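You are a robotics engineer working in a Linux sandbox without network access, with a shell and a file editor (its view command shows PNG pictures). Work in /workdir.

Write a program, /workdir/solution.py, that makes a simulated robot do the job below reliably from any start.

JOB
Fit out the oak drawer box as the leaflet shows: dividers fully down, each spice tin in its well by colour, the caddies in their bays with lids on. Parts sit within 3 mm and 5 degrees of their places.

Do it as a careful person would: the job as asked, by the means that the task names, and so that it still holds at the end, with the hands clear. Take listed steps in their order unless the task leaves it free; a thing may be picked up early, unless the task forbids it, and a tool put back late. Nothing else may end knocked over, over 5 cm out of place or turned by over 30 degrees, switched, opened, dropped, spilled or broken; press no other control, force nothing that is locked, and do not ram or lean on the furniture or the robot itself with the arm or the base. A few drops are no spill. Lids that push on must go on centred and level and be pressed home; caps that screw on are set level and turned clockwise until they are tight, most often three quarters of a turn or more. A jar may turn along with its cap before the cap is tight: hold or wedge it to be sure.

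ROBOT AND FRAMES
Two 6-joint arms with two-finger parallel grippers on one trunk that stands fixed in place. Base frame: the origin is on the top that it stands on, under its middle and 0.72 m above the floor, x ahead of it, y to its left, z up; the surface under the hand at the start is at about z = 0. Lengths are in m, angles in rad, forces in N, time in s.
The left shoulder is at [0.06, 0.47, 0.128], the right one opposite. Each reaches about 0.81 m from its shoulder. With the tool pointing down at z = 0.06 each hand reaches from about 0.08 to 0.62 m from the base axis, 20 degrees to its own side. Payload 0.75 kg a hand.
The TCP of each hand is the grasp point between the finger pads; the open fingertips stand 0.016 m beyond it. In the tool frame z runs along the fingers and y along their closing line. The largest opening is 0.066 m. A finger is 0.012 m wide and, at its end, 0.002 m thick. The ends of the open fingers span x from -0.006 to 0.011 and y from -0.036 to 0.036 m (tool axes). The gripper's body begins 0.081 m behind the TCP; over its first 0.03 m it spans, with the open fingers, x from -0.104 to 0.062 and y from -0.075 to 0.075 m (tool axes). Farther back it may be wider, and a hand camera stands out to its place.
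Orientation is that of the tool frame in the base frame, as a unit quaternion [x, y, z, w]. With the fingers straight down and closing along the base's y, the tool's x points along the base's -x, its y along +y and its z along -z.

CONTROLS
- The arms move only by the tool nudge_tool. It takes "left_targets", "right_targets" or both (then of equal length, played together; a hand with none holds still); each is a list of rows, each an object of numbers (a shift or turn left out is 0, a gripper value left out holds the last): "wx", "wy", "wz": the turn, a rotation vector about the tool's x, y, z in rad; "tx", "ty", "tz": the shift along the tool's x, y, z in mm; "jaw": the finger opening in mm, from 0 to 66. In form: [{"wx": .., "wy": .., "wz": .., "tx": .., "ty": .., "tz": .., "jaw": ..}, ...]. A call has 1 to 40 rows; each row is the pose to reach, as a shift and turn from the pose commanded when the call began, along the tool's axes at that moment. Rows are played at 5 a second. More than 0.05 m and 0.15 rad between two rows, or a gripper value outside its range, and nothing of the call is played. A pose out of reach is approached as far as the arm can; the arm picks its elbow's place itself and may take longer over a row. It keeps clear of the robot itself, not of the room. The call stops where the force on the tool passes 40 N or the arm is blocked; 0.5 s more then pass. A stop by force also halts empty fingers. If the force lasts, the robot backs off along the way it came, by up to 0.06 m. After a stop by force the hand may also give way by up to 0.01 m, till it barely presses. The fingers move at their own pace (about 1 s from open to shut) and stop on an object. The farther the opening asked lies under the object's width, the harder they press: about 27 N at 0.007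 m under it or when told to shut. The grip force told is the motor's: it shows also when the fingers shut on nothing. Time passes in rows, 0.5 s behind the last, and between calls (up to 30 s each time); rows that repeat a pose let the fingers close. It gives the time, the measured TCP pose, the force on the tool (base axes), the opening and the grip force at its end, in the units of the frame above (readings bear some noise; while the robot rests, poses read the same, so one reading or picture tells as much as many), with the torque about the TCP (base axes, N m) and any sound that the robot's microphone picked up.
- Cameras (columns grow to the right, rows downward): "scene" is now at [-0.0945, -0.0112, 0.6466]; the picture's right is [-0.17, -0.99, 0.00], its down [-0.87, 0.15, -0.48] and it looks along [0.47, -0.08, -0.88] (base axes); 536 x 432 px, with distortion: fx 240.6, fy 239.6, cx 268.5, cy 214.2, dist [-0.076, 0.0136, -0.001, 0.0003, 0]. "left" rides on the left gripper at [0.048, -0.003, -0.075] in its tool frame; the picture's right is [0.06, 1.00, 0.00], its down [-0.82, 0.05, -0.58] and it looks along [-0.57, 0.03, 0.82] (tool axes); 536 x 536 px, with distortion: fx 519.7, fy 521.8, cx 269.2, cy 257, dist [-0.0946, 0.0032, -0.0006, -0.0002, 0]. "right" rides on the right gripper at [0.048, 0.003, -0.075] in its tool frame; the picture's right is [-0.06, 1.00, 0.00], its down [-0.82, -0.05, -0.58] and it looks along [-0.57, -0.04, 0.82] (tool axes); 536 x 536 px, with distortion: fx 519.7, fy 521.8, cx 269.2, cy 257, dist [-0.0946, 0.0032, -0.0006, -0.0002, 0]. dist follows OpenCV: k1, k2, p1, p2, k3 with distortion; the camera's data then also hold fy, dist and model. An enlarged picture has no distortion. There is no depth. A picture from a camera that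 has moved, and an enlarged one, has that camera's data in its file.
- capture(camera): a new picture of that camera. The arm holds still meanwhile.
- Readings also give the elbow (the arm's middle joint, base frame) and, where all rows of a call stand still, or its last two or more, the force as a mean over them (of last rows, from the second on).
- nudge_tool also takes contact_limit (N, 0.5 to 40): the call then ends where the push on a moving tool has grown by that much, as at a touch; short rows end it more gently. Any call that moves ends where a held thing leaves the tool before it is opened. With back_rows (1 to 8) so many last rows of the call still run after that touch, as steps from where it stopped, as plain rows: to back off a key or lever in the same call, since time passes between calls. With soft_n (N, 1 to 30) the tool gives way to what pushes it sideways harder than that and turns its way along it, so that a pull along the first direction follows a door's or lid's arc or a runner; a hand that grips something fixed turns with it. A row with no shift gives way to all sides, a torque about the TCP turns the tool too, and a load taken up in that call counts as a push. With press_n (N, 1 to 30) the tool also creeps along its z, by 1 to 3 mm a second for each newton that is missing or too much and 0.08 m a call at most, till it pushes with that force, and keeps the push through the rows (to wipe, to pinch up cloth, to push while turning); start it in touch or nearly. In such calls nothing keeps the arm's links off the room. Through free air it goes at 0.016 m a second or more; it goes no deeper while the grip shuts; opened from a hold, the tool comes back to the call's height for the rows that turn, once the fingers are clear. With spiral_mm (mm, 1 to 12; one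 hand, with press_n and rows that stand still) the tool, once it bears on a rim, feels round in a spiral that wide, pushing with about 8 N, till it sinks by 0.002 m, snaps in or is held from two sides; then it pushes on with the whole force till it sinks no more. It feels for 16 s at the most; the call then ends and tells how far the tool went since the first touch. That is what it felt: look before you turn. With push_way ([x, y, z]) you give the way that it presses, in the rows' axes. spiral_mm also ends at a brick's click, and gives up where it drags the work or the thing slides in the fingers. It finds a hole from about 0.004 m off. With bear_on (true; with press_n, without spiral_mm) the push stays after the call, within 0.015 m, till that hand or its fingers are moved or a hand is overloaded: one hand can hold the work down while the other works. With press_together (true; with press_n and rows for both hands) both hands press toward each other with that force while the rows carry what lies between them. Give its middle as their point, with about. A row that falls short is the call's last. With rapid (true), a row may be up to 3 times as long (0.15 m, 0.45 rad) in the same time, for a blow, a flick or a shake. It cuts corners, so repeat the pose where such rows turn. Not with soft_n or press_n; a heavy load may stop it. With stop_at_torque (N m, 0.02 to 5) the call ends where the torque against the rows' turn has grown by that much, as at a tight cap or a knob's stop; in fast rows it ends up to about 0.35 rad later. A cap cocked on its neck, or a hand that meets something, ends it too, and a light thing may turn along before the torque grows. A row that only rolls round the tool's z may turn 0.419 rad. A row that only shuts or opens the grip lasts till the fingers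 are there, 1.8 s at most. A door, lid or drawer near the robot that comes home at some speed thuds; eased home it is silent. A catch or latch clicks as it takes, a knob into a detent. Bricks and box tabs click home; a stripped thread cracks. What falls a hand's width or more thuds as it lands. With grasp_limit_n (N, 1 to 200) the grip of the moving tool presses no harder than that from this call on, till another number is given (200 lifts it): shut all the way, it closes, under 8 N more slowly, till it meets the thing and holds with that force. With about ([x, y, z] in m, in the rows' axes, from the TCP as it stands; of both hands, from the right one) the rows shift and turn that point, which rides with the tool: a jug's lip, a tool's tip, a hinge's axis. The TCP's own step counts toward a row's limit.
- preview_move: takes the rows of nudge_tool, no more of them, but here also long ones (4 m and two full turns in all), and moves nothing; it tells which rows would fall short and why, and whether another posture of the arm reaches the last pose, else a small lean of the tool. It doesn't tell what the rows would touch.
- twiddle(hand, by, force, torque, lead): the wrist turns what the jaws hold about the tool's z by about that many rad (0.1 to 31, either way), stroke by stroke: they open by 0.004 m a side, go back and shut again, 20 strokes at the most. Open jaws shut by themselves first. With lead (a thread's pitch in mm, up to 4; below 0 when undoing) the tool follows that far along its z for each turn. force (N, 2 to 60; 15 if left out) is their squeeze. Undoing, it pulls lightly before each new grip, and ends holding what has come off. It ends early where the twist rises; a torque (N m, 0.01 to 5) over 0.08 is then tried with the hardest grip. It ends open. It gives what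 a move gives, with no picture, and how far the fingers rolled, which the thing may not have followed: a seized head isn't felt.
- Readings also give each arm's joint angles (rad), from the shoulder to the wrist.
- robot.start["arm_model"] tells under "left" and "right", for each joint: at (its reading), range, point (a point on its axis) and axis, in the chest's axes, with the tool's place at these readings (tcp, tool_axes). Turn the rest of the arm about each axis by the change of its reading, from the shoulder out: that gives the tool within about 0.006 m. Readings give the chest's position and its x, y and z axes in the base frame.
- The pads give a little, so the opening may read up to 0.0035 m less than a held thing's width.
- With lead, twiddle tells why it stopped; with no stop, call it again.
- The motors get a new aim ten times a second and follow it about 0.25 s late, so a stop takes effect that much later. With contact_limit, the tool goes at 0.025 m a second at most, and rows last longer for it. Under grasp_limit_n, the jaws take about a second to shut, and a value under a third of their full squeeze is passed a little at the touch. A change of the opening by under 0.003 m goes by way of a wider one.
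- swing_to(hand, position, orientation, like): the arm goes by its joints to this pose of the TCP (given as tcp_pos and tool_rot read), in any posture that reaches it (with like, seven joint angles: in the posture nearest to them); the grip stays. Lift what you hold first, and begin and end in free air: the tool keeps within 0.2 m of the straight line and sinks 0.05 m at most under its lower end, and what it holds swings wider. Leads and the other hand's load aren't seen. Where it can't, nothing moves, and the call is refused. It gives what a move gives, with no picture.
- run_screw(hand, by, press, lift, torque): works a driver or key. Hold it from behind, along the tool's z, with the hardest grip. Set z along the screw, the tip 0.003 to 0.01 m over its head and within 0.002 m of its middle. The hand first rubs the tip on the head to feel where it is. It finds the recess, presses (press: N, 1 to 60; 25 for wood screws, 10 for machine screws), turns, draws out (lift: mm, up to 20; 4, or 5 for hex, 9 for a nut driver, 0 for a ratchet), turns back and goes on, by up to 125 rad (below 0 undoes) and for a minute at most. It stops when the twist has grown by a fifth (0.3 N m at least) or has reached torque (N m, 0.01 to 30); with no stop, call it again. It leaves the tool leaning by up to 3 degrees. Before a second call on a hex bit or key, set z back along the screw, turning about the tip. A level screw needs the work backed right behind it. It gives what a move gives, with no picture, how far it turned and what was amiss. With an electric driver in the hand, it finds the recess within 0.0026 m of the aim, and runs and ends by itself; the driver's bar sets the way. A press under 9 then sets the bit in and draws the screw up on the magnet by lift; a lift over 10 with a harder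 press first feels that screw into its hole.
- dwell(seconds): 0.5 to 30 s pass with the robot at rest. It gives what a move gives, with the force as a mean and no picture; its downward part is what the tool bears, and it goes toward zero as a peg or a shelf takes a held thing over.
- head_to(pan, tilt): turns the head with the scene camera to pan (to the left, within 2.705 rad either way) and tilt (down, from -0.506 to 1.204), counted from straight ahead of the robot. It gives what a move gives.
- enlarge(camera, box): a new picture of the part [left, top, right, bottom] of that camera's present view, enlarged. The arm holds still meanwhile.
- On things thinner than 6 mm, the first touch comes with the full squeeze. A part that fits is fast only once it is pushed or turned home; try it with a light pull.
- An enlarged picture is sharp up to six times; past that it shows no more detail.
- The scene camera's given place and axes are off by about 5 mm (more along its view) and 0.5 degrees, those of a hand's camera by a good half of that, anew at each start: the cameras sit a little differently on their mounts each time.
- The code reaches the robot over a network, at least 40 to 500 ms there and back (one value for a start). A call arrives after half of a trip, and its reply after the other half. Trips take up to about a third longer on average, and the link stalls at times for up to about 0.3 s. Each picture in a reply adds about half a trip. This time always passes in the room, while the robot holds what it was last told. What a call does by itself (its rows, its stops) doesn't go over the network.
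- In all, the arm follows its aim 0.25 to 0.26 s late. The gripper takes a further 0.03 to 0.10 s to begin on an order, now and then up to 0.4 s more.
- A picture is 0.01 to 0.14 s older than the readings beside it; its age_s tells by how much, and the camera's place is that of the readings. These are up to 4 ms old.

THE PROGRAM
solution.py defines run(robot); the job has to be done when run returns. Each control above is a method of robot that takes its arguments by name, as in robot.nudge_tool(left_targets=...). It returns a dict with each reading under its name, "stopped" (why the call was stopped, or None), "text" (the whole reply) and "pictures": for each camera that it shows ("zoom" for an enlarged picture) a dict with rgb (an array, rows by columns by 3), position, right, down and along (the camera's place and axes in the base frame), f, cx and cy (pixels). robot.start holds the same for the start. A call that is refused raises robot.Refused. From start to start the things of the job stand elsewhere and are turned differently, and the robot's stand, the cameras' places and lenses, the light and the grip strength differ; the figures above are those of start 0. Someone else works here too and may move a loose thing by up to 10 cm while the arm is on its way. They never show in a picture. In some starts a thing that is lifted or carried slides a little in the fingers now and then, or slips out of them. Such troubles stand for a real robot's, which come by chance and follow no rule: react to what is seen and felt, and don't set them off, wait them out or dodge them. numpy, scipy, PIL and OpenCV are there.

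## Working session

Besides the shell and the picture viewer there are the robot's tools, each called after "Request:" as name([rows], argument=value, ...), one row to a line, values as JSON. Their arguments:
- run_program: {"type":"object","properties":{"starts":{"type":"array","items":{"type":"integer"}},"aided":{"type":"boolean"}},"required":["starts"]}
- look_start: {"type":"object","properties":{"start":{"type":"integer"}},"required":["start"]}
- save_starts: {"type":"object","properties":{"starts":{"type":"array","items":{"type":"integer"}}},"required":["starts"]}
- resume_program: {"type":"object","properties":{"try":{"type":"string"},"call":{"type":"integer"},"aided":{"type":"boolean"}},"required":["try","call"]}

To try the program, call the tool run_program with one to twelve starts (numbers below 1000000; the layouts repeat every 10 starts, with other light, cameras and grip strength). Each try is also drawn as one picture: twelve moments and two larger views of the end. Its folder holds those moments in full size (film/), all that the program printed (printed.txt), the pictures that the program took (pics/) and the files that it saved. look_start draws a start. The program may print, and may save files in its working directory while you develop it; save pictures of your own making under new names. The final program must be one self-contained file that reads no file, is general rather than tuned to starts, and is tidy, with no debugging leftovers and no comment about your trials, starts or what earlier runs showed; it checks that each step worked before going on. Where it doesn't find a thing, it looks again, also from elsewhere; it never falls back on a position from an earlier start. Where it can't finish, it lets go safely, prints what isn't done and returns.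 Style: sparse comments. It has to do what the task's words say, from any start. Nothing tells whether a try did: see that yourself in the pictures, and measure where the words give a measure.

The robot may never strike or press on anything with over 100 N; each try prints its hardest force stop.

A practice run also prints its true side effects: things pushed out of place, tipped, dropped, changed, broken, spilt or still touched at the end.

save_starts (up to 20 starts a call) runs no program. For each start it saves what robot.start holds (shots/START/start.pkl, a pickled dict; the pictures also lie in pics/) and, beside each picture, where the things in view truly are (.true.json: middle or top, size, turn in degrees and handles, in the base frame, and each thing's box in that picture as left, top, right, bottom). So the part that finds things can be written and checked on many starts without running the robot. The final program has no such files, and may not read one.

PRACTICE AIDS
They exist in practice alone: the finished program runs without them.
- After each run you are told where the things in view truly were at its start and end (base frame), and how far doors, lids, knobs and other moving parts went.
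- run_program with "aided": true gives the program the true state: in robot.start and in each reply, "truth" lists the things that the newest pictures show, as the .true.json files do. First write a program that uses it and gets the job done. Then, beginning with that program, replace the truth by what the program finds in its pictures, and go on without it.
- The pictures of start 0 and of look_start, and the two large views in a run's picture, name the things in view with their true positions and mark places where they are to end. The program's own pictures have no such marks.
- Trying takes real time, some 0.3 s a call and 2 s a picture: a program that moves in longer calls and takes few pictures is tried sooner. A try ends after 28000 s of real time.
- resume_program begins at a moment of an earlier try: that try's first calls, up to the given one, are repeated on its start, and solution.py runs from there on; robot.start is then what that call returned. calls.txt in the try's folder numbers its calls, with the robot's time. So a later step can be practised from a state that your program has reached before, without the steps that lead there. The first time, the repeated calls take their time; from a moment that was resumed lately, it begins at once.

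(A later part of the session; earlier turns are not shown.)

```bash
cd /workdir && cat src/g_plan.py
```

```text
# ---------------------------------------------------------------- choosing grips

CRUISE = 0.105
PAD_X = 2.5 * MM

# first and last are (arm, grasp) and goal is (host, seat); without a goal the part only changes grip.
Plan = namedtuple("Plan", "cost first meeting last goal stop")


def block_points(shape, step=14 * MM):
    out = []
    for lo, hi in shape.blocks:
        axes = [np.linspace(a, b, 1 + math.ceil((b - a) / step)) for a, b in zip(lo, hi)]
        P = np.stack(np.meshgrid(*axes), -1).reshape(-1, 3)
        out.append(P[((P == lo) | (P == hi)).any(1)])
    return np.concatenate(out)


def finger_points():
    """Rim of the finger on the +y side, with its pad, from the tip to the root."""
    profile = np.array([(0, -3, 9, 0, 2), (14, -7, 11.5, 0, 8), (51, -20, 18.3, 5, 25.3), (63, -24, 31, 6, 27),
                        (90, -18, 18, 7, 27)])
    out = []
    for h in (0, 3, 6, 9, 12, 16, 20, 25, 31, 37, 44, 51, 63, 76, 90):
        x0, x1, y0, y1 = [np.interp(h, profile[:, 0], column) for column in profile.T[1:]]
        out += [(x, y, TIP / MM - h) for x in np.linspace(x0, x1, 3 + (h > 18) * 2) for y in (y0, y1)]
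    return np.array(out) * MM


FINGER_POINTS = finger_points()
BODY_POINTS = np.r_[block_points(PALM), block_points(LENS)]
FOREARM_POINTS = block_points(FOREARM, 30 * MM)


def hand_points(jaw):
    one = FINGER_POINTS + (0, jaw / 2, 0)
    return np.r_[one, one * (1, -1, 1), BODY_POINTS]


def clearance(points, H, solids):
    """Room between points of the hand and the solids, less an allowance that grows away from the fingertips."""
    P = apply(H, points)
    room = P[:, 2]
    for shape, T in solids:
        room = np.minimum(room, shape.distance(apply(inv(T), P)))
    return float((room - 0.05 * (TIP - points[:, 2])).min())


class Grasp:
    """The fingertips lie at `tip` (mm, part's frame), or `deeper` than that; at yaw 0 they close along the part's y."""

    def __init__(self, tip, yaw, pitch, width, cost, deeper=0):
        self.T = pose(np.array(tip) * MM) @ rz(yaw * DEG) @ DOWN @ ry(pitch * DEG) @ shift(-PAD_X, 0, deeper * MM - TIP)
        self.width, self.cost = width * MM, cost + (pitch / 35) ** 2
        self.wide, self.loose = min(OPEN, self.width + 22 * MM), self.width + 5 * MM
        self.give = np.eye(4)  # how the grip changes as the fingers shut

    def turned(self, F):
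        """The same grip on another side of the part."""
        other = copy.copy(self)
        other.T = F @ self.T
        return other

    def narrowed(self):
        """The same grip with the fingers barely open, for tight places."""
        other = copy.copy(self)
        other.wide, other.cost = self.width + 6 * MM, self.cost + 3
        return other

    def holds(self, arm):
        return -4.2 * MM < arm.width - self.width < 5 * MM

    def palm(self):
        return apply(self.T, (-0.024, 0, -0.09))

    def from_above(self, T):
        return T[2, :3] @ self.T[:3, 2] < -0.5


ACROSS, ALONG = (90, -90), (0, 180)


def grasps(kind):
    leans = (0, -10, 10, -20, 20, -30, 30)
    if kind in ("dark", "twin", "cross"):
        places = {"twin": (0, -12, 12, -56, 56, -70, 70, -82, 82)}.get(kind, (0, -12, -28, -46, 46, -64, 64, -82, 82, -100, 100))
        return [Grasp((0, y, 15), a, p, 8, (y / 60) ** 2) for y in places for a in ACROSS for p in leans]
    if kind == "rack":
        return [Grasp((0, 0, 6), a, p, 52, 0) for a in ALONG for p in leans[:5]]
    if kind == "tin":
        return [Grasp((0, 0, z), a, p, 40, (z - 38) / 10)
                for z in (38, 42, 46) for a in range(0, 360, 15) for p in leans[:5]]
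    if kind == "lid":
        return [Grasp(np.r_[6 * math.sin(p * DEG) * rz(a * DEG)[:2, 0], 13.5 + abs(p) / 12], a, p, 14, 0)
                for a in range(0, 360, 15) for p in leans]
    leans += (-40, 40)
    return ([Grasp((0, y, 43), a, p, 56, abs(y) / 60) for y in (0, -20, 20) for a in ACROSS for p in leans]
            + [Grasp((x, y, 43), a, p, 5, 0.3 + abs(y) / 40)
               for x in (-25.5, 25.5) for y in (0, -15, 15) for a in ACROSS for p in leans]
            + [Grasp((x, y, 43), a, p, 5, 0.6 + abs(x) / 40)
               for x in (0, -8, 8) for y in (-41.5, 41.5) for a in ALONG for p in leans])


def rescue_grasps(kind):
    """Grips for a part that has fallen over: slanting ones to stand it up, and others to shift it as it lies."""
    slants, quarter = (-55, -45, -35, 35, 45, 55), about_middle(SHAPES[kind], ry(90 * DEG))
    if kind == "caddy":
        outer = [Grasp((0, y, 40), a, p, 55, 1 + abs(y) / 60) for y in (0, -22, 22) for a in ACROSS for p in (0, -20, 20, -45, 45)]
        return ([Grasp((x, y, 42), a, p, 5, 0.6) for x in (-10, 10) for y in (-41.5, 41.5) for a in ALONG for p in slants]
                + [g.turned(F) for g in outer for F in flips(kind)])
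    if kind == "tin":
        out = [Grasp((0, 0, z), a, p, 40, cost, deeper) for z, cost, deeper in ((40, 0, 7), (51, 2, 4))
               for a in ACROSS + ALONG for p in slants]
        out += [Grasp((0, 0, 30), a, p, 40, 1, 7).turned(quarter) for a in ALONG for p in (0, -20, 20)]
        out += [Grasp((0, 0, z), a, p, 60, 3).turned(quarter) for z in (34, 41) for a in ACROSS for p in (0, -15, 15)]
    elif kind in ("dark", "twin", "cross"):
        out = [Grasp((0, y, z), a, p, 40, abs(y) / 15 + z / 20).turned(quarter)
               for y in (0, -14) for z in (17.3, 12) for a in ACROSS for p in (0, -10, 10)]
        for g in out:
            g.wide = 50 * MM
        out += [Grasp((0, y, 30), a, p, 8, 3 + abs(y) / 20) for y in (0, -15) for a in ACROSS for p in (0, -20, 20)]
    else:
        out = []
    return [g.turned(F) for g in out for F in flips(kind)[:2]]


def righting_grasps(kind):
    """Grips askew on a leaning divider's upper edge, which stand it up as the fingers shut."""
    out = [Grasp((0, 0, 0), a, p, 8, abs(roll) / 40, 7).turned(shift(z=31 * MM) @ ry(roll * DEG))
           for a in ACROSS for p in (0, -20, 20) for roll in (-40, -20, 20, 40)]
    for g in out:
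        roll = math.atan(g.T[0, 2] / g.T[2, 2])
        g.give = inv(g.T) @ shift(z=27 * MM) @ ry(-roll) @ shift(z=-31 * MM) @ g.T
    return [g.turned(F) for g in out for F in flips(kind)[:2]]


def side_by_side(first, second, room):
    """For each pair of holds, whether the two hands may be able to have them at once."""
    (a, u, i), (b, v, j) = [map(np.array, zip(*[(g.palm(), g.T[:3, 2], arm.outward) for arm, g in holds]))
                            for holds in (first, second)]
    return (np.linalg.norm(a[:, None] - b, axis=2) > room) & (u @ v.T > -0.5) & (i[:, None] != j)


def upright(T):
    return T[2, 2] > 0.9


def before_grip(T, g, height):
    """Where the hand comes from: from above, or along its fingers if the part is not upright."""
    H = T @ g.T
    return raised(H, height) if upright(T) else H @ shift(z=height / H[2, 2])


def alike(kind):
    """The turns that leave a part looking the same."""
    step = {"tin": 15, "rack": 180, "caddy": 180, "lid": 180}.get(kind, 360)
    return [rz(a * DEG) for a in range(0, 360, step)]


def raised(T, height):
    return shift(z=height) @ T


def strain(arm, H):
    """How awkward a pose is for the arm; infinite where it is not safely within reach."""
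    q = arm.rough_joints(H)
    if q is None or (q < Q_LOW + (0.1, 0.1, 0.2, 0.3, 0.4, 0.15)).any() or (q > Q_HIGH - (0.1, 0.1, 0.2, 0.3, 0.06, 0.15)).any():
        return math.inf
    leaning_back = 0.025 * math.cos(q[1]) - 0.32 * math.sin(q[1])
    elbow = abs(SHOULDER[arm.name][1] - leaning_back * math.sin(q[0])) + 0.04 * abs(math.cos(q[0]))
    cramped = max(0.0, elbow + 0.08 - arm.side_limit) / 0.01
    return 2 * max(0.0, 1.0 - q[2]) ** 2 + 0.02 * q[5] ** 2 + 2 * max(0.0, 0.8 - q[4]) ** 2 + cramped ** 2


def jutting(arm, H):
    """How far the hand is too close to the side of the room."""
    return max(0.0, (apply(H, BODY_POINTS)[:, 1] * arm.outward).max() + 0.015 - arm.side_limit)


def crowding(room, wanted):
    return math.inf if room < 0.3 * MM else 2 * max(0.0, 1 - room / wanted) ** 2


class Planner:
    """Picks hands and grips for one part, with a hand-over or a stop on the way where one grip cannot do it all."""

    def __init__(self, world, thing):
        self.world, self.thing = world, thing
        options = grasps(thing.kind)
        if thing.ways:
            options += rescue_grasps(thing.kind)
            options += [g.narrowed() for g in options]
        usable = [g for g in options if clearance(hand_points(g.wide), raised(g.T, 1), [(thing.shape, shift(z=1))]) > 1.5 * MM]
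        self.holds = [(arm, g) for arm in world.arms for g in usable]
        self.solids = [(t.shape, t.at()) for t in world.things() if t is not thing] + world.fixtures
        self.solids.append((HANDLE, world.box.at()))
        self.known = {}

    def room(self, H, jaw):
        key = (H.round(4) + 0.0).tobytes(), jaw
            near = [(s, T) for s, T in self.solids if s.distance(apply(inv(T), H[None, :3, 3]))[0] < 0.17]
            self.known[key] = clearance(hand_points(jaw), H, near)

    def hidden(self, T, holds):
        """The share of the part's outline that the hands hide from the scene camera."""
        shape, back = self.thing.shape, inv(self.world.head.cam)
        P = apply(back @ T, shape.edges(inv(back @ T)[:3, 3])[0][::9])
        P = P[unhidden(P, [(shape, back @ T, SNUG)])]
        solids = [(s, back @ S, 2 * MM) for arm, g in holds
                  for s, S in arm_solids(arm.name, T @ g.T, arm.rough_joints(T @ g.T), g.width)]
        return 1 - unhidden(P, solids).mean()

    @staticmethod
    def reach(arm, T, g):
        if not g.from_above(T):
            return math.inf
        poses = [T @ g.T, raised(T @ g.T, CRUISE - T[2, 3])] + ([] if upright(T) else [before_grip(T, g, 0.075)])
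        return max(strain(arm, H) for H in poses)

    def picking(self, arm, g, T, shut=False):
        cost = self.reach(arm, T, g)
        if cost < math.inf:
            upper, fore, _, _, H = links(arm.name, arm.rough_joints(T @ g.T))
            own = min(clearance(BODY_POINTS, H, [(UPPER_ARM, upper)] + self.world.fixtures) - 8 * MM,
                      POLE.distance(apply(fore, FOREARM_POINTS)).min() - 25 * MM)
            base = KEEP_OUT.distance(apply(shift(*-SHOULDER[arm.name][:2]) @ H, hand_points(OPEN))).min()
            cost += 4 * crowding(base + 6 * MM, 22 * MM) + (jutting(arm, T @ g.T) / 0.015) ** 2
            cost += crowding(self.room(T @ g.T, 0.0 if shut else g.wide), 8 * MM) + crowding(own, 25 * MM)
            if not upright(T):
                cost += max(crowding(self.room(before_grip(T, g, height), g.wide), 5 * MM) for height in (0.02, 0.045))
        return cost

    def overhang(self, arm, g):
        """Grows steeply as the part's weight gets the leverage to turn it in the fingers."""
        lever = (3.2 if self.thing.kind == "twin" else 2.7) * MM * arm.squeeze
        return (abs(apply(g.T, (PAD_X, 0, TIP))[1]) / lever) ** 8

    def placing(self, arm, g, goals):
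        best = math.inf, None
        for goal in goals:
            T = goal[0].at() @ goal[1]
            key = arm.name, ((T @ g.T).round(4) + 0.0).tobytes()
                cost = 2 * self.reach(arm, T, g)
                if cost < math.inf:
                    cost += crowding(self.room(T @ g.T, g.loose), 4 * MM)
                if cost < math.inf:
                    cost += 1.5 * self.hidden(raised(T, 0.04), [(arm, g)])
                if cost < math.inf and self.thing in self.world.dividers:  # these may turn in the fingers
                    cost += 2.5 * any(strain(arm, raised(T, 0.06) @ g.T @ ry(a * DEG)) == math.inf for a in (-7, 7))
                self.known[key] = cost
            if self.known[key] < best[0]:
                best = self.known[key], goal
        return best[0] + self.overhang(arm, g), best[1]

    def still_fits(self, arm):
        """Whether the part can reach its place as it now lies in the fingers."""
        H = self.thing.place() @ self.thing.grasp.T
        return self.room(H, self.thing.grasp.loose) > -1.5 * MM and arm.joints(raised(H, -6 * MM)) is not None

    def stroking(self, strokes):
        """For the first (point, way) that shut fingertips can follow: the hand, its pose on the point, and the way."""
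        options = [(arm, Grasp((0, 0, 0), a, p, 0, 0)) for arm in self.world.arms for a in range(0, 360, 15)
                   for p in (0, -15, 15, -30)]
        for point, way in strokes[:24]:
            costs = [sum(self.picking(arm, g, pose(p), True) + g.cost for p in (point, point + way)) for arm, g in options]
            if min(costs) < math.inf:
                arm, g = options[int(np.argmin(costs))]
                return arm, pose(point) @ g.T, way
        raise Stuck("no way to get at it")

    def drags(self):
        """Points on top of the part, each with a way to where the part can be gripped; the best first."""
        shape, T = self.thing.shape, self.thing.at()
        axis = T[:2, 1 if self.thing in self.world.dividers else np.abs(T[2, :3]).argmin()]
        middle, sunk, found = corners(shape, T).mean(0), self.world.overlap(self.thing, raised(T, 2 * MM)), []
        for way in (rz(a * DEG)[:3, :2] @ axis for a in range(0, 360, 90)):
            columns = [middle + ahead * way + np.outer(np.arange(60), (0, 0, MM)) for ahead in (0, 0.085, 0.112, -0.085)]
            tops = [p for P in columns for p in P[shape.distance(apply(inv(T), P)) < 0][-1:]]
            for distance in (0.006, 0.014, 0.025, 0.04, 0.065, 0.09, 0.12, 0.16, 0.2):
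                B = pose(way * distance) @ T
                if self.world.overlap(self.thing, raised(B, 2 * MM)) > sunk + 0.6 * distance or not 0.08 < B[0, 3] < 0.58:
                    break
                room = min(s.distance(apply(inv(S), [middle + way * distance]))[0] for s, S in self.solids)
                cost = min([30 - 200 * min(room, 0.05)] + [self.picking(arm, g, B) + g.cost for arm, g in self.holds])
                found += [(cost + 30 * distance, top, way * distance) for top in tops]
        return [x[1:] for x in sorted(found, key=lambda x: x[0])]

    def meeting(self, giver, g, taker, h):
        """The part's pose for passing it from one hand to the other, with its cost."""
        def hand(T, grasp):
            return arm_solids("left", T @ grasp.T, np.zeros(6), grasp.wide)[:4]

        high = shift(z=1)
        for a, b in ((g, h), (h, g)):
            if any(clearance(hand_points(a.wide), high @ a.T @ shift(z=-d), hand(high, b)) < 18 * MM for d in (0, 0.05)):
                return math.inf, None
        between = -g.T[:3, 2] - h.T[:3, 2]
        roll = ry(-math.atan2(between[0], between[2]))
        spots = [shift(x, y, CRUISE) @ rz(a * DEG) @ roll for x in (0.24, 0.3, 0.36) for y in (-0.05, 0, 0.05)
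                 for a in range(0, 360, 20)]
        best = math.inf, None
        for cost, T in sorted(((sum(strain(arm, T @ grasp.T @ shift(z=-0.05)) + strain(arm, T @ grasp.T)
                                    for arm, grasp in ((giver, g), (taker, h))) / 2, T) for T in spots), key=lambda x: x[0]):
            if cost >= best[0]:
                break
            for (arm, a), (second, b) in (((giver, g), (taker, h)), ((taker, h), (giver, g))):
                solids = arm_solids(second.name, T @ b.T, second.rough_joints(T @ b.T), b.wide) + self.world.fixtures
                H = T @ a.T @ shift(z=-0.05)
                fore = links(arm.name, arm.rough_joints(T @ a.T))[1]
                room = min([clearance(BODY_POINTS, homeward(arm, H, d), solids) for d in (0.03, 0.07, 0.12)]
                           + [s.distance(apply(inv(S) @ fore, FOREARM_POINTS)).min() for s, S in solids])
                cost += crowding(room - 15 * MM, 20 * MM) + 0.1 * strain(arm, homeward(arm, H, 0.12))
            cost += self.hidden(T, [(giver, g), (taker, h)])
            if cost < best[0]:
                best = cost, T
        return best

    def by_hand_over(self, picks, places, limit):
        """Plans that pass the part into a grip that places it, or from which further passes lead to one."""
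        givers, takers = list(picks), list(places)
        onward = direct = np.array([places[hold][0] + hold[1].cost for hold in takers])
        detour = np.array([8 + g.cost + self.overhang(arm, g) for arm, g in takers])
        for _ in range(2):
            further = np.where(side_by_side(takers, takers, 0.195), onward, math.inf).min(1)
            onward = np.where(direct < math.inf, direct, detour + further)
        pairs = [(2 + picks[givers[i]] + 0.25 * givers[i][1].cost + onward[j], givers[i], takers[j])
                 for i, j in np.argwhere(side_by_side(givers, takers, 0.15))]
        found = []
        for cost, a, b in sorted(pairs, key=lambda x: x[0])[:2500]:
            if cost >= limit or len(found) == 4:
                break
            extra, T = self.meeting(*a, *b)
            if T is not None:
                found.append(Plan(cost + extra, a, T, b, places[b][1], None))
                limit = min(limit, cost + extra)
        return found

    def stands_clear(self, T, room):
        outline = apply(T, self.thing.shape.edges(np.ones(3))[0][::5])
        return all(s.distance(apply(inv(S), outline)).min() > room for s, S in self.solids)

    def free_spots(self):
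        """Level places with room for the part: those most evenly within both arms' reach, and its old place."""
        thing, box = self.thing, self.world.box.at()
        P = np.array([(x, y, 0.005) for x in np.arange(0.06, 0.53, 0.02) for y in np.arange(-0.22, 0.23, 0.02)])
        P = sorted(P, key=lambda p: math.hypot(p[0] - 0.06, abs(p[1]) + 0.47))
        held = thing.parent in self.world.arms
        lay = thing.origin if held else thing.at()
        if not upright(lay):
            old = corners(thing.shape, lay).mean(0)
            P = [(old[0] + x, old[1] + y, 0.005) for x, y in ((0, 0), (-0.06, 0), (0, 0.06), (0, -0.06))] + P
        P = np.array(P)
        room = np.min([s.distance(apply(inv(T), P)) for s, T in self.solids], 0)
        radius = min(0.055, np.linalg.norm(corners(thing.shape, np.eye(4))[0, :2]))
        spots = []
        for p in P[room > radius + 0.018]:
            if len(spots) < (8 if upright(lay) else 11) and all(np.linalg.norm(p[:2] - T[:2, 3]) > 0.05 for T in spots):
                spots.append(shift(*p[:2]))
        spots = [T @ rz(a * DEG) for T in spots for a in range(0, 360, 30)]
        spots = [(0.0, T) for T in spots if self.stands_clear(T, 15 * MM)]
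        if not upright(lay):
            sides = [resting(thing.shape, turn(axis, a * DEG)) for axis in (1, 0)[:1 + (thing.kind == "caddy")] for a in ACROSS]
            spots += [(8.0, T @ side) for _, T in spots for side in sides]
        elif held and self.stands_clear(raised(lay, 20 * MM * (thing in self.world.dividers)), 4 * MM):
            spots += [(0.0, lay @ S) for S in alike(thing.kind) + [rz(math.pi)]]
        if thing.kind == "caddy":
            spots += [(1.5, box @ shift(BAYS[1][0, 3], y, 48 * MM) @ rz(a * DEG)) for y in (-0.03, -0.065) for a in ACROSS]
        return spots

    def by_stop(self, picks, places):
        """Plans that set the part down where it can next be gripped for its place, or for standing it up."""
        placers = {hold: cost for hold, (cost, _) in places.items() if cost < math.inf}
        righters = {hold: 0.0 for hold in self.holds if hold[1].from_above(np.eye(4))}
        outer = {hold: cost for hold, cost in picks.items() if hold[1].width > 0.03}
        ranked = [sorted(((c + h[1].cost, h) for h, c in costs.items()), key=lambda x: x[0])
                  for costs in (picks, placers, outer, righters)]
        found = []
        for cost, T in self.free_spots():
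            chosen = []
            for options in ranked[:2] if upright(T) else ranked[2:]:
                if cost < min([math.inf] + [p.cost - 2 for p in found]):
                    options = [x for x in options if x[1][1].from_above(T)][:60]
                    options = sorted(options, key=lambda x: x[0] + self.reach(x[1][0], T, x[1][1]))[:4]
                    c, hold = min(((c + self.picking(*h, T), h) for c, h in options), key=lambda x: x[0], default=(math.inf, None))
                    cost += 0.8 * c
                    chosen.append(hold)
            if len(chosen) == 2:
                found.append(Plan(2 + cost, chosen[0], None, chosen[0], None, T))
        return found

    def by_letting_go(self, arm, g):
        """Plans that put down a held part as upright as the hand allows, best where it came from."""
        axis = np.cross(g.T[:3, 2], (0, 0, -1)) + 1e-9
        R = pose(R=rot(axis / np.linalg.norm(axis) * max(0.0, math.acos(-0.999 * g.T[2, 2]) - 0.7)))
        lowest = min(corners(self.thing.shape, R)[:, 2].min(), clearance(hand_points(g.wide), R @ g.T, []) - 4 * MM)
        spots = [T @ raised(R, -lowest) for cost, T in self.free_spots() if cost == 0]
        costs = [20 + self.picking(arm, g, T) + 3 * (apart(T, self.thing.origin)[0] > 0.01) for T in spots]
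        return [Plan(cost, (arm, g), None, (arm, g), None, T) for cost, T in zip(costs, spots)]

    def by_righting(self):
        holds = [(arm, g) for arm in self.world.arms for g in righting_grasps(self.thing.kind)]
        return [Plan(self.picking(*h, self.thing.at()) + h[1].cost, h, None, h, None, None) for h in holds]

    def plan(self, goals):
        thing = self.thing
        goals = [(host, seat @ S) for host, seat in goals for S in alike(thing.kind)]
        if thing.parent in self.world.arms:
            picks = {(thing.parent, thing.grasp): 0.0}
        else:
            T = thing.at()
            picks = {(arm, g): self.picking(arm, g, T) + self.overhang(arm, g)
                     + 1.5 * sum(np.less(apart(T @ g.T, H), (0.012, 0.2)).all() for H in thing.missed) for arm, g in self.holds}
        picks = {hold: cost for hold, cost in picks.items() if cost < math.inf}
        places = {hold: self.placing(*hold, goals) for hold in picks}
        spent = 30 * (thing.failures >= 2)
        plans = [Plan(picks[h] + h[1].cost + cost + spent, h, None, h, goal, None) for h, (cost, goal) in places.items()]
        direct = min([math.inf] + [p.cost for p in plans])
        if picks and direct > (20 if thing.stops or thing.parent else 4.5):
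            places = {hold: self.placing(*hold, goals) for hold in self.holds}
            if thing in self.world.dividers:
                plans += self.by_hand_over(picks, places, direct)
            else:
                plans += self.by_stop(picks, places)
        if thing.parent in self.world.arms and all(p.cost > 20 for p in plans):
            plans += self.by_letting_go(thing.parent, thing.grasp)
        elif thing in self.world.dividers and not picks:
            plans = self.by_righting()
        best = min(plans, key=lambda p: p.cost, default=None)
        if best is None or best.cost == math.inf:
            raise Stuck("no way to grip it")
        return best
```

```bash
cd /workdir && cat hooks.py inject.py pre.py; ls runs/028_start119 runs/028_start119/pics | tail -50; cat runs/028_start119/printed.txt
```

```text
# ======================= development hooks
import time as _t, pickle as _pk, os as _os, traceback as _tb, copy as _cp
np.set_printoptions(precision=1,suppress=True,linewidth=220)
_S=dict(cap=(2800,14),n=0,t0=_t.time(),rt=0,truth={},log=None,world=None,pics=0,calls=0)
def LOG(*a):
    if _S['log'] is None: _S['log']=open('log.txt','w')
    print(f"{_S['calls']:4d}",*a,file=_S['log'],flush=True)
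def _f(v,k=1000,p=1): return '('+' '.join(f'{x*k:.{p}f}' for x in np.ravel(v))+')'
def _d(d): return _f(d[:3])+_f(d[3:],1/DEG)
class _Cap(BaseException): pass
class _Rec:
    def __init__(s,r): s.r=r; s.start=r.start; s.Refused=r.Refused
    def __getattr__(s,n):
        def f(**k):
            r=getattr(s.r,n)(**k); _S['calls']+=1; _S['rt']=r.get('time_s',_S['rt']); _S['pics']+=len(r.get('pictures') or ())
            if _t.time()-_S['t0']>_S['cap'][0] or _S.get('tr',0)>_S['cap'][1]: raise _Cap('dev cap')
            if 'out of reach' in r['text']: LOG('SHORT',[l for l in r['text'].split('\n') if 'out of reach' in l][0][-110:])
            if 'time_s' in r and 'left_ft_force' in r: _S['last']=r
            if r.get('truth'): _S['truth']=r['truth']
            if r.get('stopped'): LOG('STOPPED',r['stopped'])
            for l in r['text'].split('\n'):
                if any(w in l.lower() for w in('sound','heard','click','thud','microph')): LOG('SOUND',l[:150])
            return r
        return f
def _wrap(cls,name,before=None,after=None):
    old=getattr(cls,name)
    def f(self,*a,**k):
        x=before(self,*a,**k) if before else None
        r=old(self,*a,**k)
        if after: after(self,r,x,*a,**k)
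        return r
    setattr(cls,name,f)
def _overlay(f):
    ims=[]
    for v,(pic,_) in enumerate(f.views):
        im=np.zeros((536,536,3),np.uint8); im[:pic.height]=pic.rgb
        uv=f.uv+f.normal*(f.J@(f.u-f.origin))[:,None]
        for p,ok,n in zip(uv[f.view==v],f.agrees[f.view==v],f.names[f.view==v]):
            cv2.circle(im,tuple(np.rint(p).astype(int).tolist()),1,((0,255,0) if n in f.unknowns and n!='box' else (0,200,255)) if ok else (255,0,255),-1)
        ims.append(im)
    im=np.hstack(ims); cv2.putText(im,str(_S['n']),(3,16),0,.6,(255,255,0),2)
    cv2.imwrite(f"f{_S['n']:03d}.jpg",im[...,::-1],[1,88])
def _state(w):
    return dict(things={t.name:(t.parent and t.parent.name,t.local,t.done,t.host and t.host.name,t.seat,t.origin) for t in w.things()},arms={a.name:{k:_cp.deepcopy(getattr(a,k)) for k in('q','width','error','slack','camera')} for a in w.arms},tint=w.tint,head=w.head.cam)
def _pic(p): return dict(png=cv2.imencode('.jpg',p.rgb,[1,97])[1],cam=p.cam,focal=p.focal,centre=p.centre,dist=p.dist,tint=p.tint,carrier=p.carrier and p.carrier.name)
def _fit(w,f,t0,views,spreads,effort=1,**k):
    if len(views)==1 and not views[0].carrier and views[0].focal[0]<620 or _S.get('quiet'): return
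    _S['n']+=1
    _pk.dump((_state(w),[_pic(v) for v in views],{x.name:s for x,s in spreads.items()},effort,_S['truth']),open(f"f{_S['n']:03d}.pkl",'wb'))
    if f is None: LOG('   fit',_S['n'],'NONE'); return
    _overlay(f)
    o=[]
    for n,u in f.unknowns.items():
        d=gap(f.poses[n],u.T)
        o.append(n[:5]+(_d(d) if n!='box' else _f(d[:2])+_f(d[5:],1/DEG))+(''if n in('left','right') else '['+' '.join('%d:%.0f'%(f.support(n,v)[0],100*f.support(n,v)[1]) for v in range(len(views)))+' q%.0f]'%(100*f.quality(n))))
    LOG('   fit',_S['n'],' '.join(o),'%.1fs'%(_t.time()-t0))
_wrap(World,'fit',lambda *a,**k:_t.time(),_fit)
def _follow(a,r,x,path,jaw=None,rest=2,anchor=False,**k):
    if rest and VERBOSE: LOG('   ',a.name[0],'MOVE' if anchor else 'move',len(path),'err',_d(gap(a.at(),path[-1])),'q',_f(a.q-a.joints(path[-1]),p=0),'F',_f(_S['last'][a.name+'_ft_force'],1,0),'w%.1f'%(a.width*1e3))
_wrap(Arm,'follow',None,_follow)
_wrap(Arm,'grip',None,lambda a,r,x,jaw,*k:LOG('   ',a.name[0],'grip %.1f -> %.1f  %.0fN'%(jaw*1e3,a.width*1e3,_S['last'][a.name+'_grip_force'])))
def _gs(hold):
    a,g=hold; tip=apply(g.T,[PAD_X,0,TIP])*1e3; return f"{a.name[0].upper()}({tip[0]:.0f},{tip[1]:.0f},{tip[2]:.0f}|{math.degrees(math.asin(g.T[2,0])):.0f})"
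_wrap(Planner,'plan',lambda s,*a:_t.time(),lambda s,r,t0,*a:LOG('PLAN',s.thing.name,_gs(r.first),'' if r.meeting is None else _f(r.meeting[:3,3],p=0)+'%.0f '%(yaw_of(r.meeting)/DEG)+_gs(r.last),'' if r.stop is None else 'STOP'+_f(r.stop[:3,3],p=0),'cost %.1f %.1fs'%(r.cost,_t.time()-t0),'real %.0f robot %.0f'%(_t.time()-_S['t0'],_S['rt'])))
_wrap(Job,'recover',lambda j,thing,tr:_S.update(tr=_S.get('tr',0)+1) or LOG('TROUBLE',thing.name,repr(tr)[:120] if isinstance(tr,Trouble) else 'BUG('+''.join(_tb.format_exception(tr)),[_f(a.at()[:3,3],p=0) for a in j.world.arms]))
_wrap(Job,'pass_stage',None,lambda j,r,x,arm,thing,st,v:LOG('  STAGE',st.gate,'%.0f,%.0f'%v,'ok' if r else 'BLOCKED',_where(j,thing).split('est')[0]))
def _where(j,thing):
    if thing.seat is None or thing.local is None: return ''
    B_=inv(j.box.at()); s='off'+_d(gap(B_@thing.at(),B_@thing.place()))
    c=corners(thing.shape,thing.at()).mean(0); T=[t for t in _S['truth'] or () if np.linalg.norm(np.array(t['centre'])-c)<.02 and 'box' not in t['name']]; B=[t for t in _S['truth'] or () if 'box' in t['name']]
    if T and B:
        t=min(T,key=lambda t:np.linalg.norm(np.array(t['centre'])-c)); b=B[0]; G=shift(*b['centre'][:2],.002)@rz(b['yaw']*DEG)@shift(0,-.0245)
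        s+=' est-true'+_f(apply(B_,c)-apply(inv(G),t['centre']))
    return s
_wrap(Job,'measure',None,lambda j,r,x,arm,thing,*a,**k:LOG('  MEAS',_where(j,thing)))
_wrap(Job,'check',None,lambda j,r,x,things:[LOG('  CHECK',t.name,t.done,_where(j,t)) for t in things])
_wrap(Job,'go_home',None,lambda j,r,x,arm,thing:LOG('  STAGE 0 0,0','ok' if r else 'BLOCKED'))
_wrap(Job,'press',lambda j,t:LOG('PRESS',t.name))
_wrap(Job,'stroke',lambda j,a,H,way,d:LOG('PLAN STROKE',a.name,_f(H[:3,3],p=0),_f(way,p=0)))
def _bp(w,r,x,thing,views,seeds,spread,*a):
    _S['quiet']=False; LOG('  SEARCH',thing.name,len(seeds),_f(corners(thing.shape,thing.at()).mean(0),p=0),'q%.2f'%r); w.fit(views,{thing:spread(thing)},0)
_wrap(World,'best_pose',lambda *a:_S.update(quiet=True),_bp)
def _truth(w):
    o=[]
    for t in _S['truth'] or ():
        d=min(np.linalg.norm(corners(x.shape,x.at()).mean(0)-t['centre']) for x in w.things())
        if d>.016 and 'box' not in t['name']: o.append(t['name']+_f(t['centre'],p=0)+_f(t['foot_top_z'],p=0)+'%.0f'%(d*1e3))
    return ' UNEXPLAINED '+' '.join(o) if o else ''
_wrap(World,'refresh',None,lambda w,r,x,lost=None:LOG('REFRESH',lost and lost.local is not None and _d(gap(lost.at(),np.eye(4))),'missing',[t.name for t in w.parts if t.local is None],_truth(w)))
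_wrap(World,'survey',None,lambda w,r,x:LOG('SURVEY',' '.join(t.name[:3]+_f(t.at()[:3,3],p=0) for t in w.things()),'fix',_d(gap(w.head_fix,np.eye(4))),_truth(w)))
VERBOSE=True
_run=run
def run(robot):
    try: _run(_Rec(robot))
    except (Exception,_Cap): LOG(_tb.format_exc()); print(_tb.format_exc()[-30:])
    print('real %.0f robot %.0f pics %d calls %d'%(_t.time()-_S['t0'],_S['rt'],_S['pics'],_S['calls']))
def _twu(w,r,x,thing,views): LOG('  WAYS',thing.name,[round(v) for _,v in thing.ways],'turned %.0f'%(apart(x,thing.local)[1]/DEG))
_wrap(World,'tell_way_up',lambda w,t,v:t.local,_twu)
_wrap(Job,'wedged',None,lambda j,r,x,t:r and LOG('  STAGE W 0,0 BLOCKED'))


# ======================= development: open the fingers on the way to practise recovery
_I={}
_S['cap']=(3300,30)
def _choose(job):
    w=job.world; rng=_I['rng']=np.random.default_rng(int(w.head.rgb.sum())%100000); _I['w']=w
    _I['todo']=CHOOSE(w,rng); LOG('INJECT plan',[t.name for t in _I['todo']])
_wrap(Job,'fit_out',_choose)
_play=Arm.play
def _inj(arm,poses,jaws):
    t=_I.get('w') and _I['w'].held(arm)
    if not t or t not in _I['todo'] or len(poses)<16: return _play(arm,poses,jaws)
    _I['todo'].remove(t); rng=_I['rng']
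    k=int(rng.integers(8,12)) if rng.random()<EARLY else int(rng.integers(12,len(poses)-2))
    tilt={'tin':.5,'caddy':.55,'lid':.4,'rack':.0}.get(t.kind,.1)*rng.choice([-1,1])*rng.uniform(.6,1.1)
    A=poses[k]; B=raised(A,.012)@(rx(tilt) if t in _I['w'].dividers or rng.random()<.6 else ry(tilt))
    if strain(arm,B)==math.inf: B=A
    P=poses[:k+1]+line(A,B)+[B]*2; _play(arm,P,jaws[:1]*len(P)); _play(arm,[B]*2,[min(OPEN,t.grasp.width+.03)]*2)
    raise Dropped('let go for practice')
Arm.play=_inj
EARLY=.85
_wrap(Job,'complete',lambda j,t:(_ for _ in ()).throw(_Cap('enough')) if t.name==UNTIL else None)
UNTIL='black tin'
def CHOOSE(w,rng): return [w.tins[i] for i in rng.permutation(5)[:2]]+[w.caddies[rng.integers(3)],w.lids[rng.integers(3)]]+[w.rack]*int(rng.random()<.3)
def CHOOSE(w,rng): return [w.dividers[i] for i in sorted(rng.permutation(4)[:3])]
import glob as _g
for _f in sorted(_g.glob('/workdir/src/*.py'))+['/workdir/dev.py']: exec(compile(open(_f).read(),_f,'exec'))
def kind_of(n): return {'oak drawer box':'box','dark grooved divider':'dark','twin slot divider':'twin','cross divider':'cross','dark spice rack':'rack','oak caddy':'caddy','caddy lid':'lid'}.get(n,'tin')
def tpose(t):
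    k=kind_of(t['name']); T=shift(*t['centre'][:2],t['foot_top_z'][0])@rz(t['yaw']*DEG)
    return T@shift(0,-.0245) if k=='box' else T@rz(-math.pi/2) if k=='twin' else T
class FakeRobot: start=pickle.load(open('/workdir/shots/0/start.pkl','rb'))
def unpic(d,N={}):
    p=Picture(dict(rgb=cv2.imdecode(d['png'],1),position=d['cam'][:3,3],right=d['cam'][:3,0],down=d['cam'][:3,1],along=d['cam'][:3,2],f=d['focal'][0],fy=d['focal'][1],cx=d['centre'][0]+.5,cy=d['centre'][1]+.5,dist=d['dist']),N.get(d.get('carrier'))); p.tint=d.get('tint',p.tint); return p
def replay(run,n):
    st,views,spreads,effort,truth=pickle.load(open(glob.glob(f'/workdir/runs/{run}/f{n:03d}.pkl')[0],'rb'))
    w=World(FakeRobot()); N={x.name:x for x in w.arms+[w.box,w.stand]+w.parts}; w.N=N; w.tint=st['tint']; w.truth=truth
    w.head=Picture(FakeRobot.start['pictures']['scene']); w.head.cam=st['head']
    for k,(p,l,d,h,s,o) in st['things'].items(): t=N[k]; t.parent=N.get(p); t.local=l; t.done=d; t.host=N.get(h); t.seat=s; t.origin=o
    for k,d in st['arms'].items(): N[k].__dict__.update(d)
    return w,[unpic(v,N) for v in views],{N[k]:s for k,s in spreads.items()},effort
from PIL import Image
def loadpic(f):
    d=json.load(open(f[:-4]+'.json')); d['rgb']=np.array(Image.open(f).convert('RGB')); return d
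class SceneRobot(FakeRobot):
    """serves scene zooms by re-projecting the first pictures of a run"""
    def __init__(s,run,upto=12):
        fs=sorted(glob.glob(f'/workdir/runs/{run}/pics/0[0-3]*.png')); s.scene=loadpic([f for f in fs if 'scene' in f][1])
        stop=min([i for i,f in enumerate(fs) if i>2 and ('left' in f or 'right' in f)]+[99])
        s.z=[d for d in map(loadpic,[f for f in fs[:stop] if 'zoom' in f]) if np.allclose(d['position'],s.scene['position'],atol=.002)]
    def head_to(s,**k): pass
    def capture(s,camera): return dict(pictures=dict(scene=s.scene))
    def enlarge(s,camera,box):
        W=Picture(s.scene); k=536/(box[2]-box[0]); c=W.rays([((box[0]+box[2])/2,(box[1]+box[3])/2)])[0]
        d=dict(s.scene); d.pop('dist',0); d.pop('fy',0); d['f']=f=W.focal[0]*k; d['cx']=268-c[0]*f; d['cy']=216-c[1]*f
        u,v=np.meshgrid(np.arange(536)+.5,np.arange(432)+.5); R=np.dstack([(u-d['cx'])/f,(v-d['cy'])/f,1+0*u]); im=np.zeros((432,536,3),np.uint8)
        for z in [s.scene]+sorted(s.z,key=lambda z:-abs(math.log(z['f']/f))):
            P=Picture(z); uv=P.project(R@(P.cam[:3,:3].T@W.cam[:3,:3]).T); m=P.inside(uv,0)
            if z is s.scene or m.mean()>.6: im[m]=sample(P.rgb,uv)[m]
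        d['rgb']=im; return dict(pictures=dict(zoom=d))
def layout_truth(s):
    out=[]
    for f in glob.glob(f'/workdir/shots/{s%10}/pics/*true.json')+glob.glob(f'/workdir/shots/{s%10+10}/pics/*true.json'):
        for t in json.load(open(f))['things']:
            if all(np.linalg.norm(np.subtract(t['centre'],o['centre']))>.005 for o in out): out.append(t)
    return out
def survey_runs():
    d={}
    for r in sorted(glob.glob('/workdir/runs/*')):
        r=r.split('/')[-1]
        if int(r[:3])>=7 and not 10<=int(r[:3])<=15: d[int(r.split('start')[1])]=r
    return d
def load_drop(run,k):
    d=pickle.load(open(f'/workdir/runs/{run}/d{k}.pkl','rb')); st=d['state']
    w=World(FakeRobot()); N={x.name:x for x in w.arms+[w.box,w.stand]+w.parts}; w.N=N; w.tint=st['tint']
    w.head=Picture(FakeRobot.start['pictures']['scene']); w.head.cam=st['head']; w.head_fix=d['fix']
    for k,(p,l,dn,h,s,o) in st['things'].items(): t=N[k]; t.parent=N.get(p); t.local=l; t.done=dn; t.host=N.get(h); t.seat=s; t.origin=o
    for k,x in st['arms'].items(): N[k].__dict__.update(x)
    for k in('maps','views','close'): d[k]=[unpic(v,N) for v in d[k]]
    return w,N[d['name']],d
class DropRobot(FakeRobot):
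    """serves zooms by re-projecting the stored pictures of a drop"""
    def __init__(s,w,d): s.w=w; s.d=d
    def wide(s,maps):
        w=s.w; o=dict(FakeRobot.start['pictures']['scene']); cam=inv(w.head_fix)@w.head.cam
        o.update(position=cam[:3,3],right=cam[:3,0],down=cam[:3,1],along=cam[:3,2]); im=np.full((432,536,3),100,np.uint8)
        R=w.head.rays(np.dstack(np.meshgrid(np.arange(536),np.arange(432)))).reshape(432,536,3)
        for P in maps[::-1]:
            uv=P.project(R); m=P.inside(uv,0); im[m]=np.clip(sample(cv2.GaussianBlur(P.rgb,(0,0),.8),uv)[m]*(100/np.median(P.rgb.reshape(-1,3),0)),0,255)
        o['rgb']=im; return o
    def capture(s,camera): return dict(pictures=dict(scene=s.wide(s.d['maps'])))
    def enlarge(s,camera,box):
        w,d=s.w,s.d
        if camera=='scene': W=w.head; src=[p for p in d['maps']+d['views']+d['close'] if not p.carrier]; cam=inv(w.head_fix)@src[0].cam
        else: a=w.N[camera]; W=a.wide; src=[p for p in d['views'] if p.carrier is a]; cam=forward(camera,a.q)@HAND_CAMERA[camera]
        k=536/(box[2]-box[0]); c=W.rays([((box[0]+box[2])/2,(box[1]+box[3])/2)])[0]; f=W.focal[0]*k; h=W.height
        o=dict(position=cam[:3,3],right=cam[:3,0],down=cam[:3,1],along=cam[:3,2],f=f,cx=268-c[0]*f,cy=h/2-c[1]*f)
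        u,v=np.meshgrid(np.arange(536)+.5,np.arange(h)+.5); R=np.dstack([(u-o['cx'])/f,(v-o['cy'])/f,1+0*u]); im=np.zeros((h,536,3),np.uint8)
        for i,P in enumerate(sorted(src,key=lambda z:z.focal[0])):
            uv=P.project(R); m=P.inside(uv,0)|(i==0); im[m]=sample(P.rgb,uv)[m]
        o['rgb']=im; return dict(pictures=dict(zoom=o))
012_zoom.json
012_zoom.png
013_zoom.json
013_zoom.png
014_zoom.json
014_zoom.png
015_zoom.json
015_zoom.png
017_zoom.json
017_zoom.png
018_zoom.json
018_zoom.png
019_zoom.json
019_zoom.png
020_zoom.json
020_zoom.png
021_zoom.json
021_zoom.png
022_zoom.json
022_zoom.png
026_left.json
026_left.png
029_left.json
029_left.png
033_left.json
033_left.png
038_left.json
038_left.png
042_right.json
042_right.png
045_right.json
045_right.png
049_right.json
049_right.png
054_right.json
054_right.png
058_scene.json
058_scene.png
062_left.json
062_left.png
074_zoom.json
074_zoom.png
075_zoom.json
075_zoom.png
076_zoom.json
076_zoom.png
077_zoom.json
077_zoom.png
078_scene.json
078_scene.png
dark divider: let go for practice
```

```bash
cd /workdir && ls -la --time-style=full-iso runs/028_start119 | grep -v " f0" ; ls -la --time-style=full-iso runs/028_start119/pics | tail -6; ls -la --time-style=full-iso runs/028_start112 | grep -v " f[0-9]"; cat src/d_find.py
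```

```text
total 4308
drwxr-xr-x   4 agent agent    4096 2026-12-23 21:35:02.910782667 +0000 .
drwxr-xr-x 112 agent agent    4096 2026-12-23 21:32:40.890034613 +0000 ..
-rw-r--r--   1 agent agent    1234 1970-01-01 00:00:00.000000000 +0000 calls.txt
drwxr-xr-x   2 agent agent    4096 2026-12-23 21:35:02.190782637 +0000 film
-rw-r--r--   1 agent agent 1391251 1970-01-01 00:00:00.000000000 +0000 film.png
-rw-r--r--   1 agent agent    3609 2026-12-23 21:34:06.768516728 +0000 log.txt
drwxr-xr-x   2 agent agent    4096 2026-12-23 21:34:07.709008910 +0000 pics
-rw-r--r--   1 agent agent      34 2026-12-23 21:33:59.958780012 +0000 printed.txt
-rw-r--r--   1 agent agent  126727 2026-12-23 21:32:35.902144575 +0000 solution.py
-rw-r--r-- 1 agent agent    199 1970-01-01 00:00:00.000000000 +0000 076_zoom.json
-rw-r--r-- 1 agent agent 329257 1970-01-01 00:00:00.000000000 +0000 076_zoom.png
-rw-r--r-- 1 agent agent    200 1970-01-01 00:00:00.000000000 +0000 077_zoom.json
-rw-r--r-- 1 agent agent 297077 1970-01-01 00:00:00.000000000 +0000 077_zoom.png
-rw-r--r-- 1 agent agent    277 1970-01-01 00:00:00.000000000 +0000 078_scene.json
-rw-r--r-- 1 agent agent 319329 1970-01-01 00:00:00.000000000 +0000 078_scene.png
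total 49932
drwxr-xr-x   4 agent agent   12288 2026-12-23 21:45:34.914809324 +0000 .
drwxr-xr-x 112 agent agent    4096 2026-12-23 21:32:40.890034613 +0000 ..
-rw-r--r--   1 agent agent    3040 1970-01-01 00:00:00.000000000 +0000 calls.txt
drwxr-xr-x   2 agent agent    4096 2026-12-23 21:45:34.890809323 +0000 film
-rw-r--r--   1 agent agent 1352270 1970-01-01 00:00:00.000000000 +0000 film.png
-rw-r--r--   1 agent agent   23535 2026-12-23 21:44:51.110807477 +0000 log.txt
drwxr-xr-x   2 agent agent   12288 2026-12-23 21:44:11.242340511 +0000 pics
-rw-r--r--   1 agent agent     378 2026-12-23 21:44:51.110807477 +0000 printed.txt
-rw-r--r--   1 agent agent  126727 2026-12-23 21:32:39.664624326 +0000 solution.py


# ---------------------------------------------------------------- finding things

CELL = 2 * MM
WORKTOP = np.array([[-0.08, -0.84], [0.76, 0.72]])


def likeness(log_rgb, colour):
    mean, spread = COLOURS[colour]
    c = np.stack([log_rgb[..., 0] - log_rgb[..., 1], log_rgb[..., 2] - log_rgb[..., 1], log_rgb.mean(-1)], -1)
    return np.exp(-0.5 * (((c - mean) / spread) ** 2).sum(-1))


class Overhead:
    """A picture redrawn from straight above for any height, so that shapes can be slid over it."""

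    WAYS, PAD = 12, 120

    def __init__(self, picture):
        self.picture, self.eye = picture, picture.cam[:3, 3]
        w, h = picture.width, picture.height
        rays = picture.rays([(0, 0), (w, 0), (0, h), (w, h), (w / 2, h / 2)]) @ picture.cam[:3, :3].T
        feet = self.eye[:2] + rays[:, :2] * self.eye[2] / np.maximum(-rays[:, 2:], 0.05)
        self.low, high = np.maximum(feet.min(0), WORKTOP[0]), np.minimum(feet.max(0), WORKTOP[1])
        self.middle = np.clip(feet[-1], self.low, high)
        self.grid = np.stack(np.meshgrid(*[np.arange(a, b, CELL) for a, b in zip(self.low, high)]), -1)
        self.layers = {}

    def plane(self, z):
        return np.dstack([self.grid, np.full(self.grid.shape[:2], z)])

    def colours(self, z):
        uv = self.picture.project(apply(inv(self.picture.cam), self.plane(z)))
        return sample(self.picture.log, uv) - self.picture.tint, self.picture.inside(uv) * sample(self.picture.weight, uv)

    def layer(self, z):
        """For each direction, a padded map of how plain an edge runs that way."""
        if z not in self.layers:
            view, seen = self.colours(z)
            vivid = view + 1.5 * (view - view.mean(-1, keepdims=True))
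            gx, gy = [cv2.Sobel(vivid, cv2.CV_32F, i, 1 - i, scale=0.25) for i in (1, 0)]
            power = (gx * gx + gy * gy).mean(-1)
            plain = seen * power / (cv2.dilate(power, np.ones((3, 3), np.uint8)) + 0.08 ** 2)
            across = np.arctan2((2 * gx * gy).mean(-1), (gx * gx - gy * gy).mean(-1))
            maps = []
            for k in range(self.WAYS):
                m = (plain * np.maximum(-np.cos(across - 2 * math.pi * k / self.WAYS), 0) ** 3).astype(np.float32)
                maps.append(np.pad(0.3 * m + 0.7 * cv2.dilate(m, np.ones((3, 3), np.uint8)), self.PAD))
            self.layers[z] = maps
        return self.layers[z]

    def outside(self, outlines):
        free = np.ones(self.grid.shape[:2], np.float32)
        for outline in outlines:
            cv2.fillConvexPoly(free, cv2.convexHull(np.rint((outline[:, :2] - self.low) / CELL).astype(np.int32)), 0.0)
        return free

    def stamp(self, group):
        """Some visible level edge points of a group of (shape, pose), in order round it: height, cell, direction."""
        here = shift(*self.middle)
        found = []
        for shape, T in group:
            eye = apply(inv(here @ T), self.eye)
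            P, along, _ = shape.edges(eye)
            keep = np.flatnonzero(np.abs(along @ T[2, :3]) < 0.5)[::1 + len(P) // 400]
            keep = keep[~shape.hides(eye, P[keep])]
            found.append(np.c_[apply(T, P[keep]), along[keep] @ T[:2, :3].T])
        E = np.concatenate(found)
        heights, counts = np.unique(np.rint(E[:, 2] / 0.006) * 0.006, return_counts=True)
        levels = heights[np.argsort(-counts)[:2]]
        E = E[np.argsort(np.arctan2(E[:, 1], E[:, 0]))][np.linspace(0, len(E) - 1, 80).astype(int)]
        z = levels[np.abs(E[:, 2:3] - levels).argmin(1)]
        sight = E[:, :3] + here[:3, 3] - self.eye
        cells = np.rint((E[:, :2] + sight[:, :2] * ((z - E[:, 2]) / sight[:, 2])[:, None]) / CELL).astype(int)
        ways = np.rint(np.arctan2(E[:, 4], E[:, 3]) / math.pi * self.WAYS).astype(int) % self.WAYS
        return z, np.clip(cells + self.PAD, 0, 2 * self.PAD), ways

    def candidates(self, group, colour, yaws, count, chance):
        """The likeliest poses of the group among the given turns and all shifts; chance weighs the places."""
        h, w = self.grid.shape[:2]
        scores = []
        for a in yaws:
            sides = np.zeros((5, h, w), np.float32)
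            heights, cells, ways = self.stamp([(s, rz(a) @ T) for s, T in group])
            for i, (z, (x, y), way) in enumerate(zip(heights, cells, ways)):
                sides[i // 16] += self.layer(z)[way][y:y + h, x:x + w]
            scores.append((0.7 * sides.mean(0) + 0.3 * sides.min(0)) / 16)
        scores = np.array(scores)
        tone = cv2.blur(likeness(self.colours(0.8 * heights.max())[0], colour), (17, 17))
        if colour == "oak":
            tone = cv2.dilate(tone, np.ones((21, 21), np.uint8))  # the hollow parts are dark inside
        best = np.ascontiguousarray(scores.max(0) * np.minimum(0.15 + tone, 0.6) / 0.6 * chance)
        out = []
        for _ in range(count):
            row, column = np.unravel_index(best.argmax(), best.shape)
            out.append((best[row, column], shift(*self.grid[row, column]) @ rz(yaws[scores[:, row, column].argmax()])))
            cv2.circle(best, (int(column), int(row)), 9, 0.0, -1)
        return out

    def cells(self, P, z):
        """Where the sight lines to points cross the padded map of height z."""
        sight = P - self.eye
        return (P[..., :2] + sight[..., :2] * (z - P[..., 2:]) / sight[..., 2:] - self.low) / CELL + self.PAD

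    def agreement(self, shape, T, shifts, blur, z=0.05):
        """How well the edges bear out a shape at any pose T, for each of the shifts."""
        if (z, blur) not in self.layers:
            kernel = np.ones((blur, blur), np.uint8)
            self.layers[z, blur] = np.array([cv2.GaussianBlur(cv2.dilate(m, kernel), (0, 0), blur / 2.5) for m in self.layer(z)])
        edges, eye = self.layers[z, blur], apply(inv(T), self.eye)
        P, along, _ = shape.edges(eye)
        keep = np.arange(0, len(P), 1 + len(P) // 70)
        keep = keep[~shape.hides(eye, P[keep])]
        a, b = [self.cells(apply(T, P[keep] + k * along[keep]), z) for k in (0, MM)]
        ways = np.rint(np.arctan2(*(b - a).T[::-1]) / math.pi * self.WAYS) % self.WAYS
        middle, strides = apply(T, P.mean(0)), (1, edges.shape[2])
        moves, back = np.unique(np.rint(self.cells(middle + shifts, z) - self.cells(middle, z)) @ strides, return_inverse=True)
        index = (np.rint(a) @ strides + ways * edges[0].size)[:, None] + moves
        return edges.take(index.astype(int), mode="clip").mean(0)[back]


def any_way_up(maps, shape, T):
    """The likeliest poses of a shape near T however it is tilted, from coarse to fine."""
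    rng, P = np.random.default_rng(0), corners(shape, np.eye(4))
    centre = pose(P.mean(0))
    slim = np.ptp(P[:, 1]) > 0.15
    wide, narrow = np.array([(0.2, 0.7, 0.2), (0.05, 0.2, 0.05)] if slim else [2.0, 0.13])
    best = [T @ centre]
    for tries, turns, reach, step, blur, keep in ((1500, wide, 9, 5, 3, 40), (12, narrow, 2, 4, 2, 15), (14, narrow / 2, 2, 2, 1, 4)):
        shifts = (np.indices([2 * reach + 1] * 3).reshape(3, -1).T - reach) * step * MM
        rated = []
        for B in best:
            tried = []
            for i in range(tries):
                C = B @ pose(R=rot(rng.normal(size=3) * turns * (i > 0)))
                score = sum(m.agreement(shape, C @ inv(centre), shifts, blur) for m in maps)
                score[apply(C @ inv(centre), P)[:, 2].min() + shifts[:, 2] < -0.012] = 0
                tried.append((score.max(), pose(shifts[score.argmax()]) @ C))
            rated += sorted(tried, key=lambda x: -x[0])[:keep if len(best) == 1 else 1]
        best = [C for _, C in sorted(rated, key=lambda x: -x[0])[:keep]]
    return [C @ inv(centre) for C in best]


class Change:
    """Where two pictures from the same camera differ."""

    def __init__(self, before, after):
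        self.picture = after
        difference = after.log - before.log
        difference = np.abs(difference - np.median(difference.reshape(-1, 3), 0)).max(2)
        self.changed = cv2.blur((difference > 0.06).astype(np.float32), (5, 5))

    def at(self, P):
        return np.minimum(1.0, 1.3 * sample(self.changed, self.picture.project(apply(inv(self.picture.cam), P))))


def best_map(maps, T):
    return min(maps, key=lambda m: np.abs(m.picture.project(apply(inv(m.picture.cam), T[:3, 3]))
                                          / (m.picture.width, m.picture.height) - 0.5).max())


def colour_match(picture, shape, T, colour):
    """How much of the shape's visible area has the colour."""
    back = inv(picture.cam)
    outline = picture.project(apply(back @ T, shape.edges(apply(inv(T), picture.cam[:3, 3]))[0]))
    lo, hi = outline.min(0), outline.max(0)
    uv = np.stack(np.meshgrid(np.linspace(lo[0], hi[0], 30), np.linspace(lo[1], hi[1], 30)), -1).reshape(-1, 2)
    uv = uv[picture.inside(uv)]
    if len(uv):
        far = picture.rays(uv) * 2
        uv = uv[~unhidden(far, [(shape, back @ T, -MM)])]
    return float(likeness(sample(picture.log, uv) - picture.tint, colour).mean()) if len(uv) > 10 else 0.0
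```

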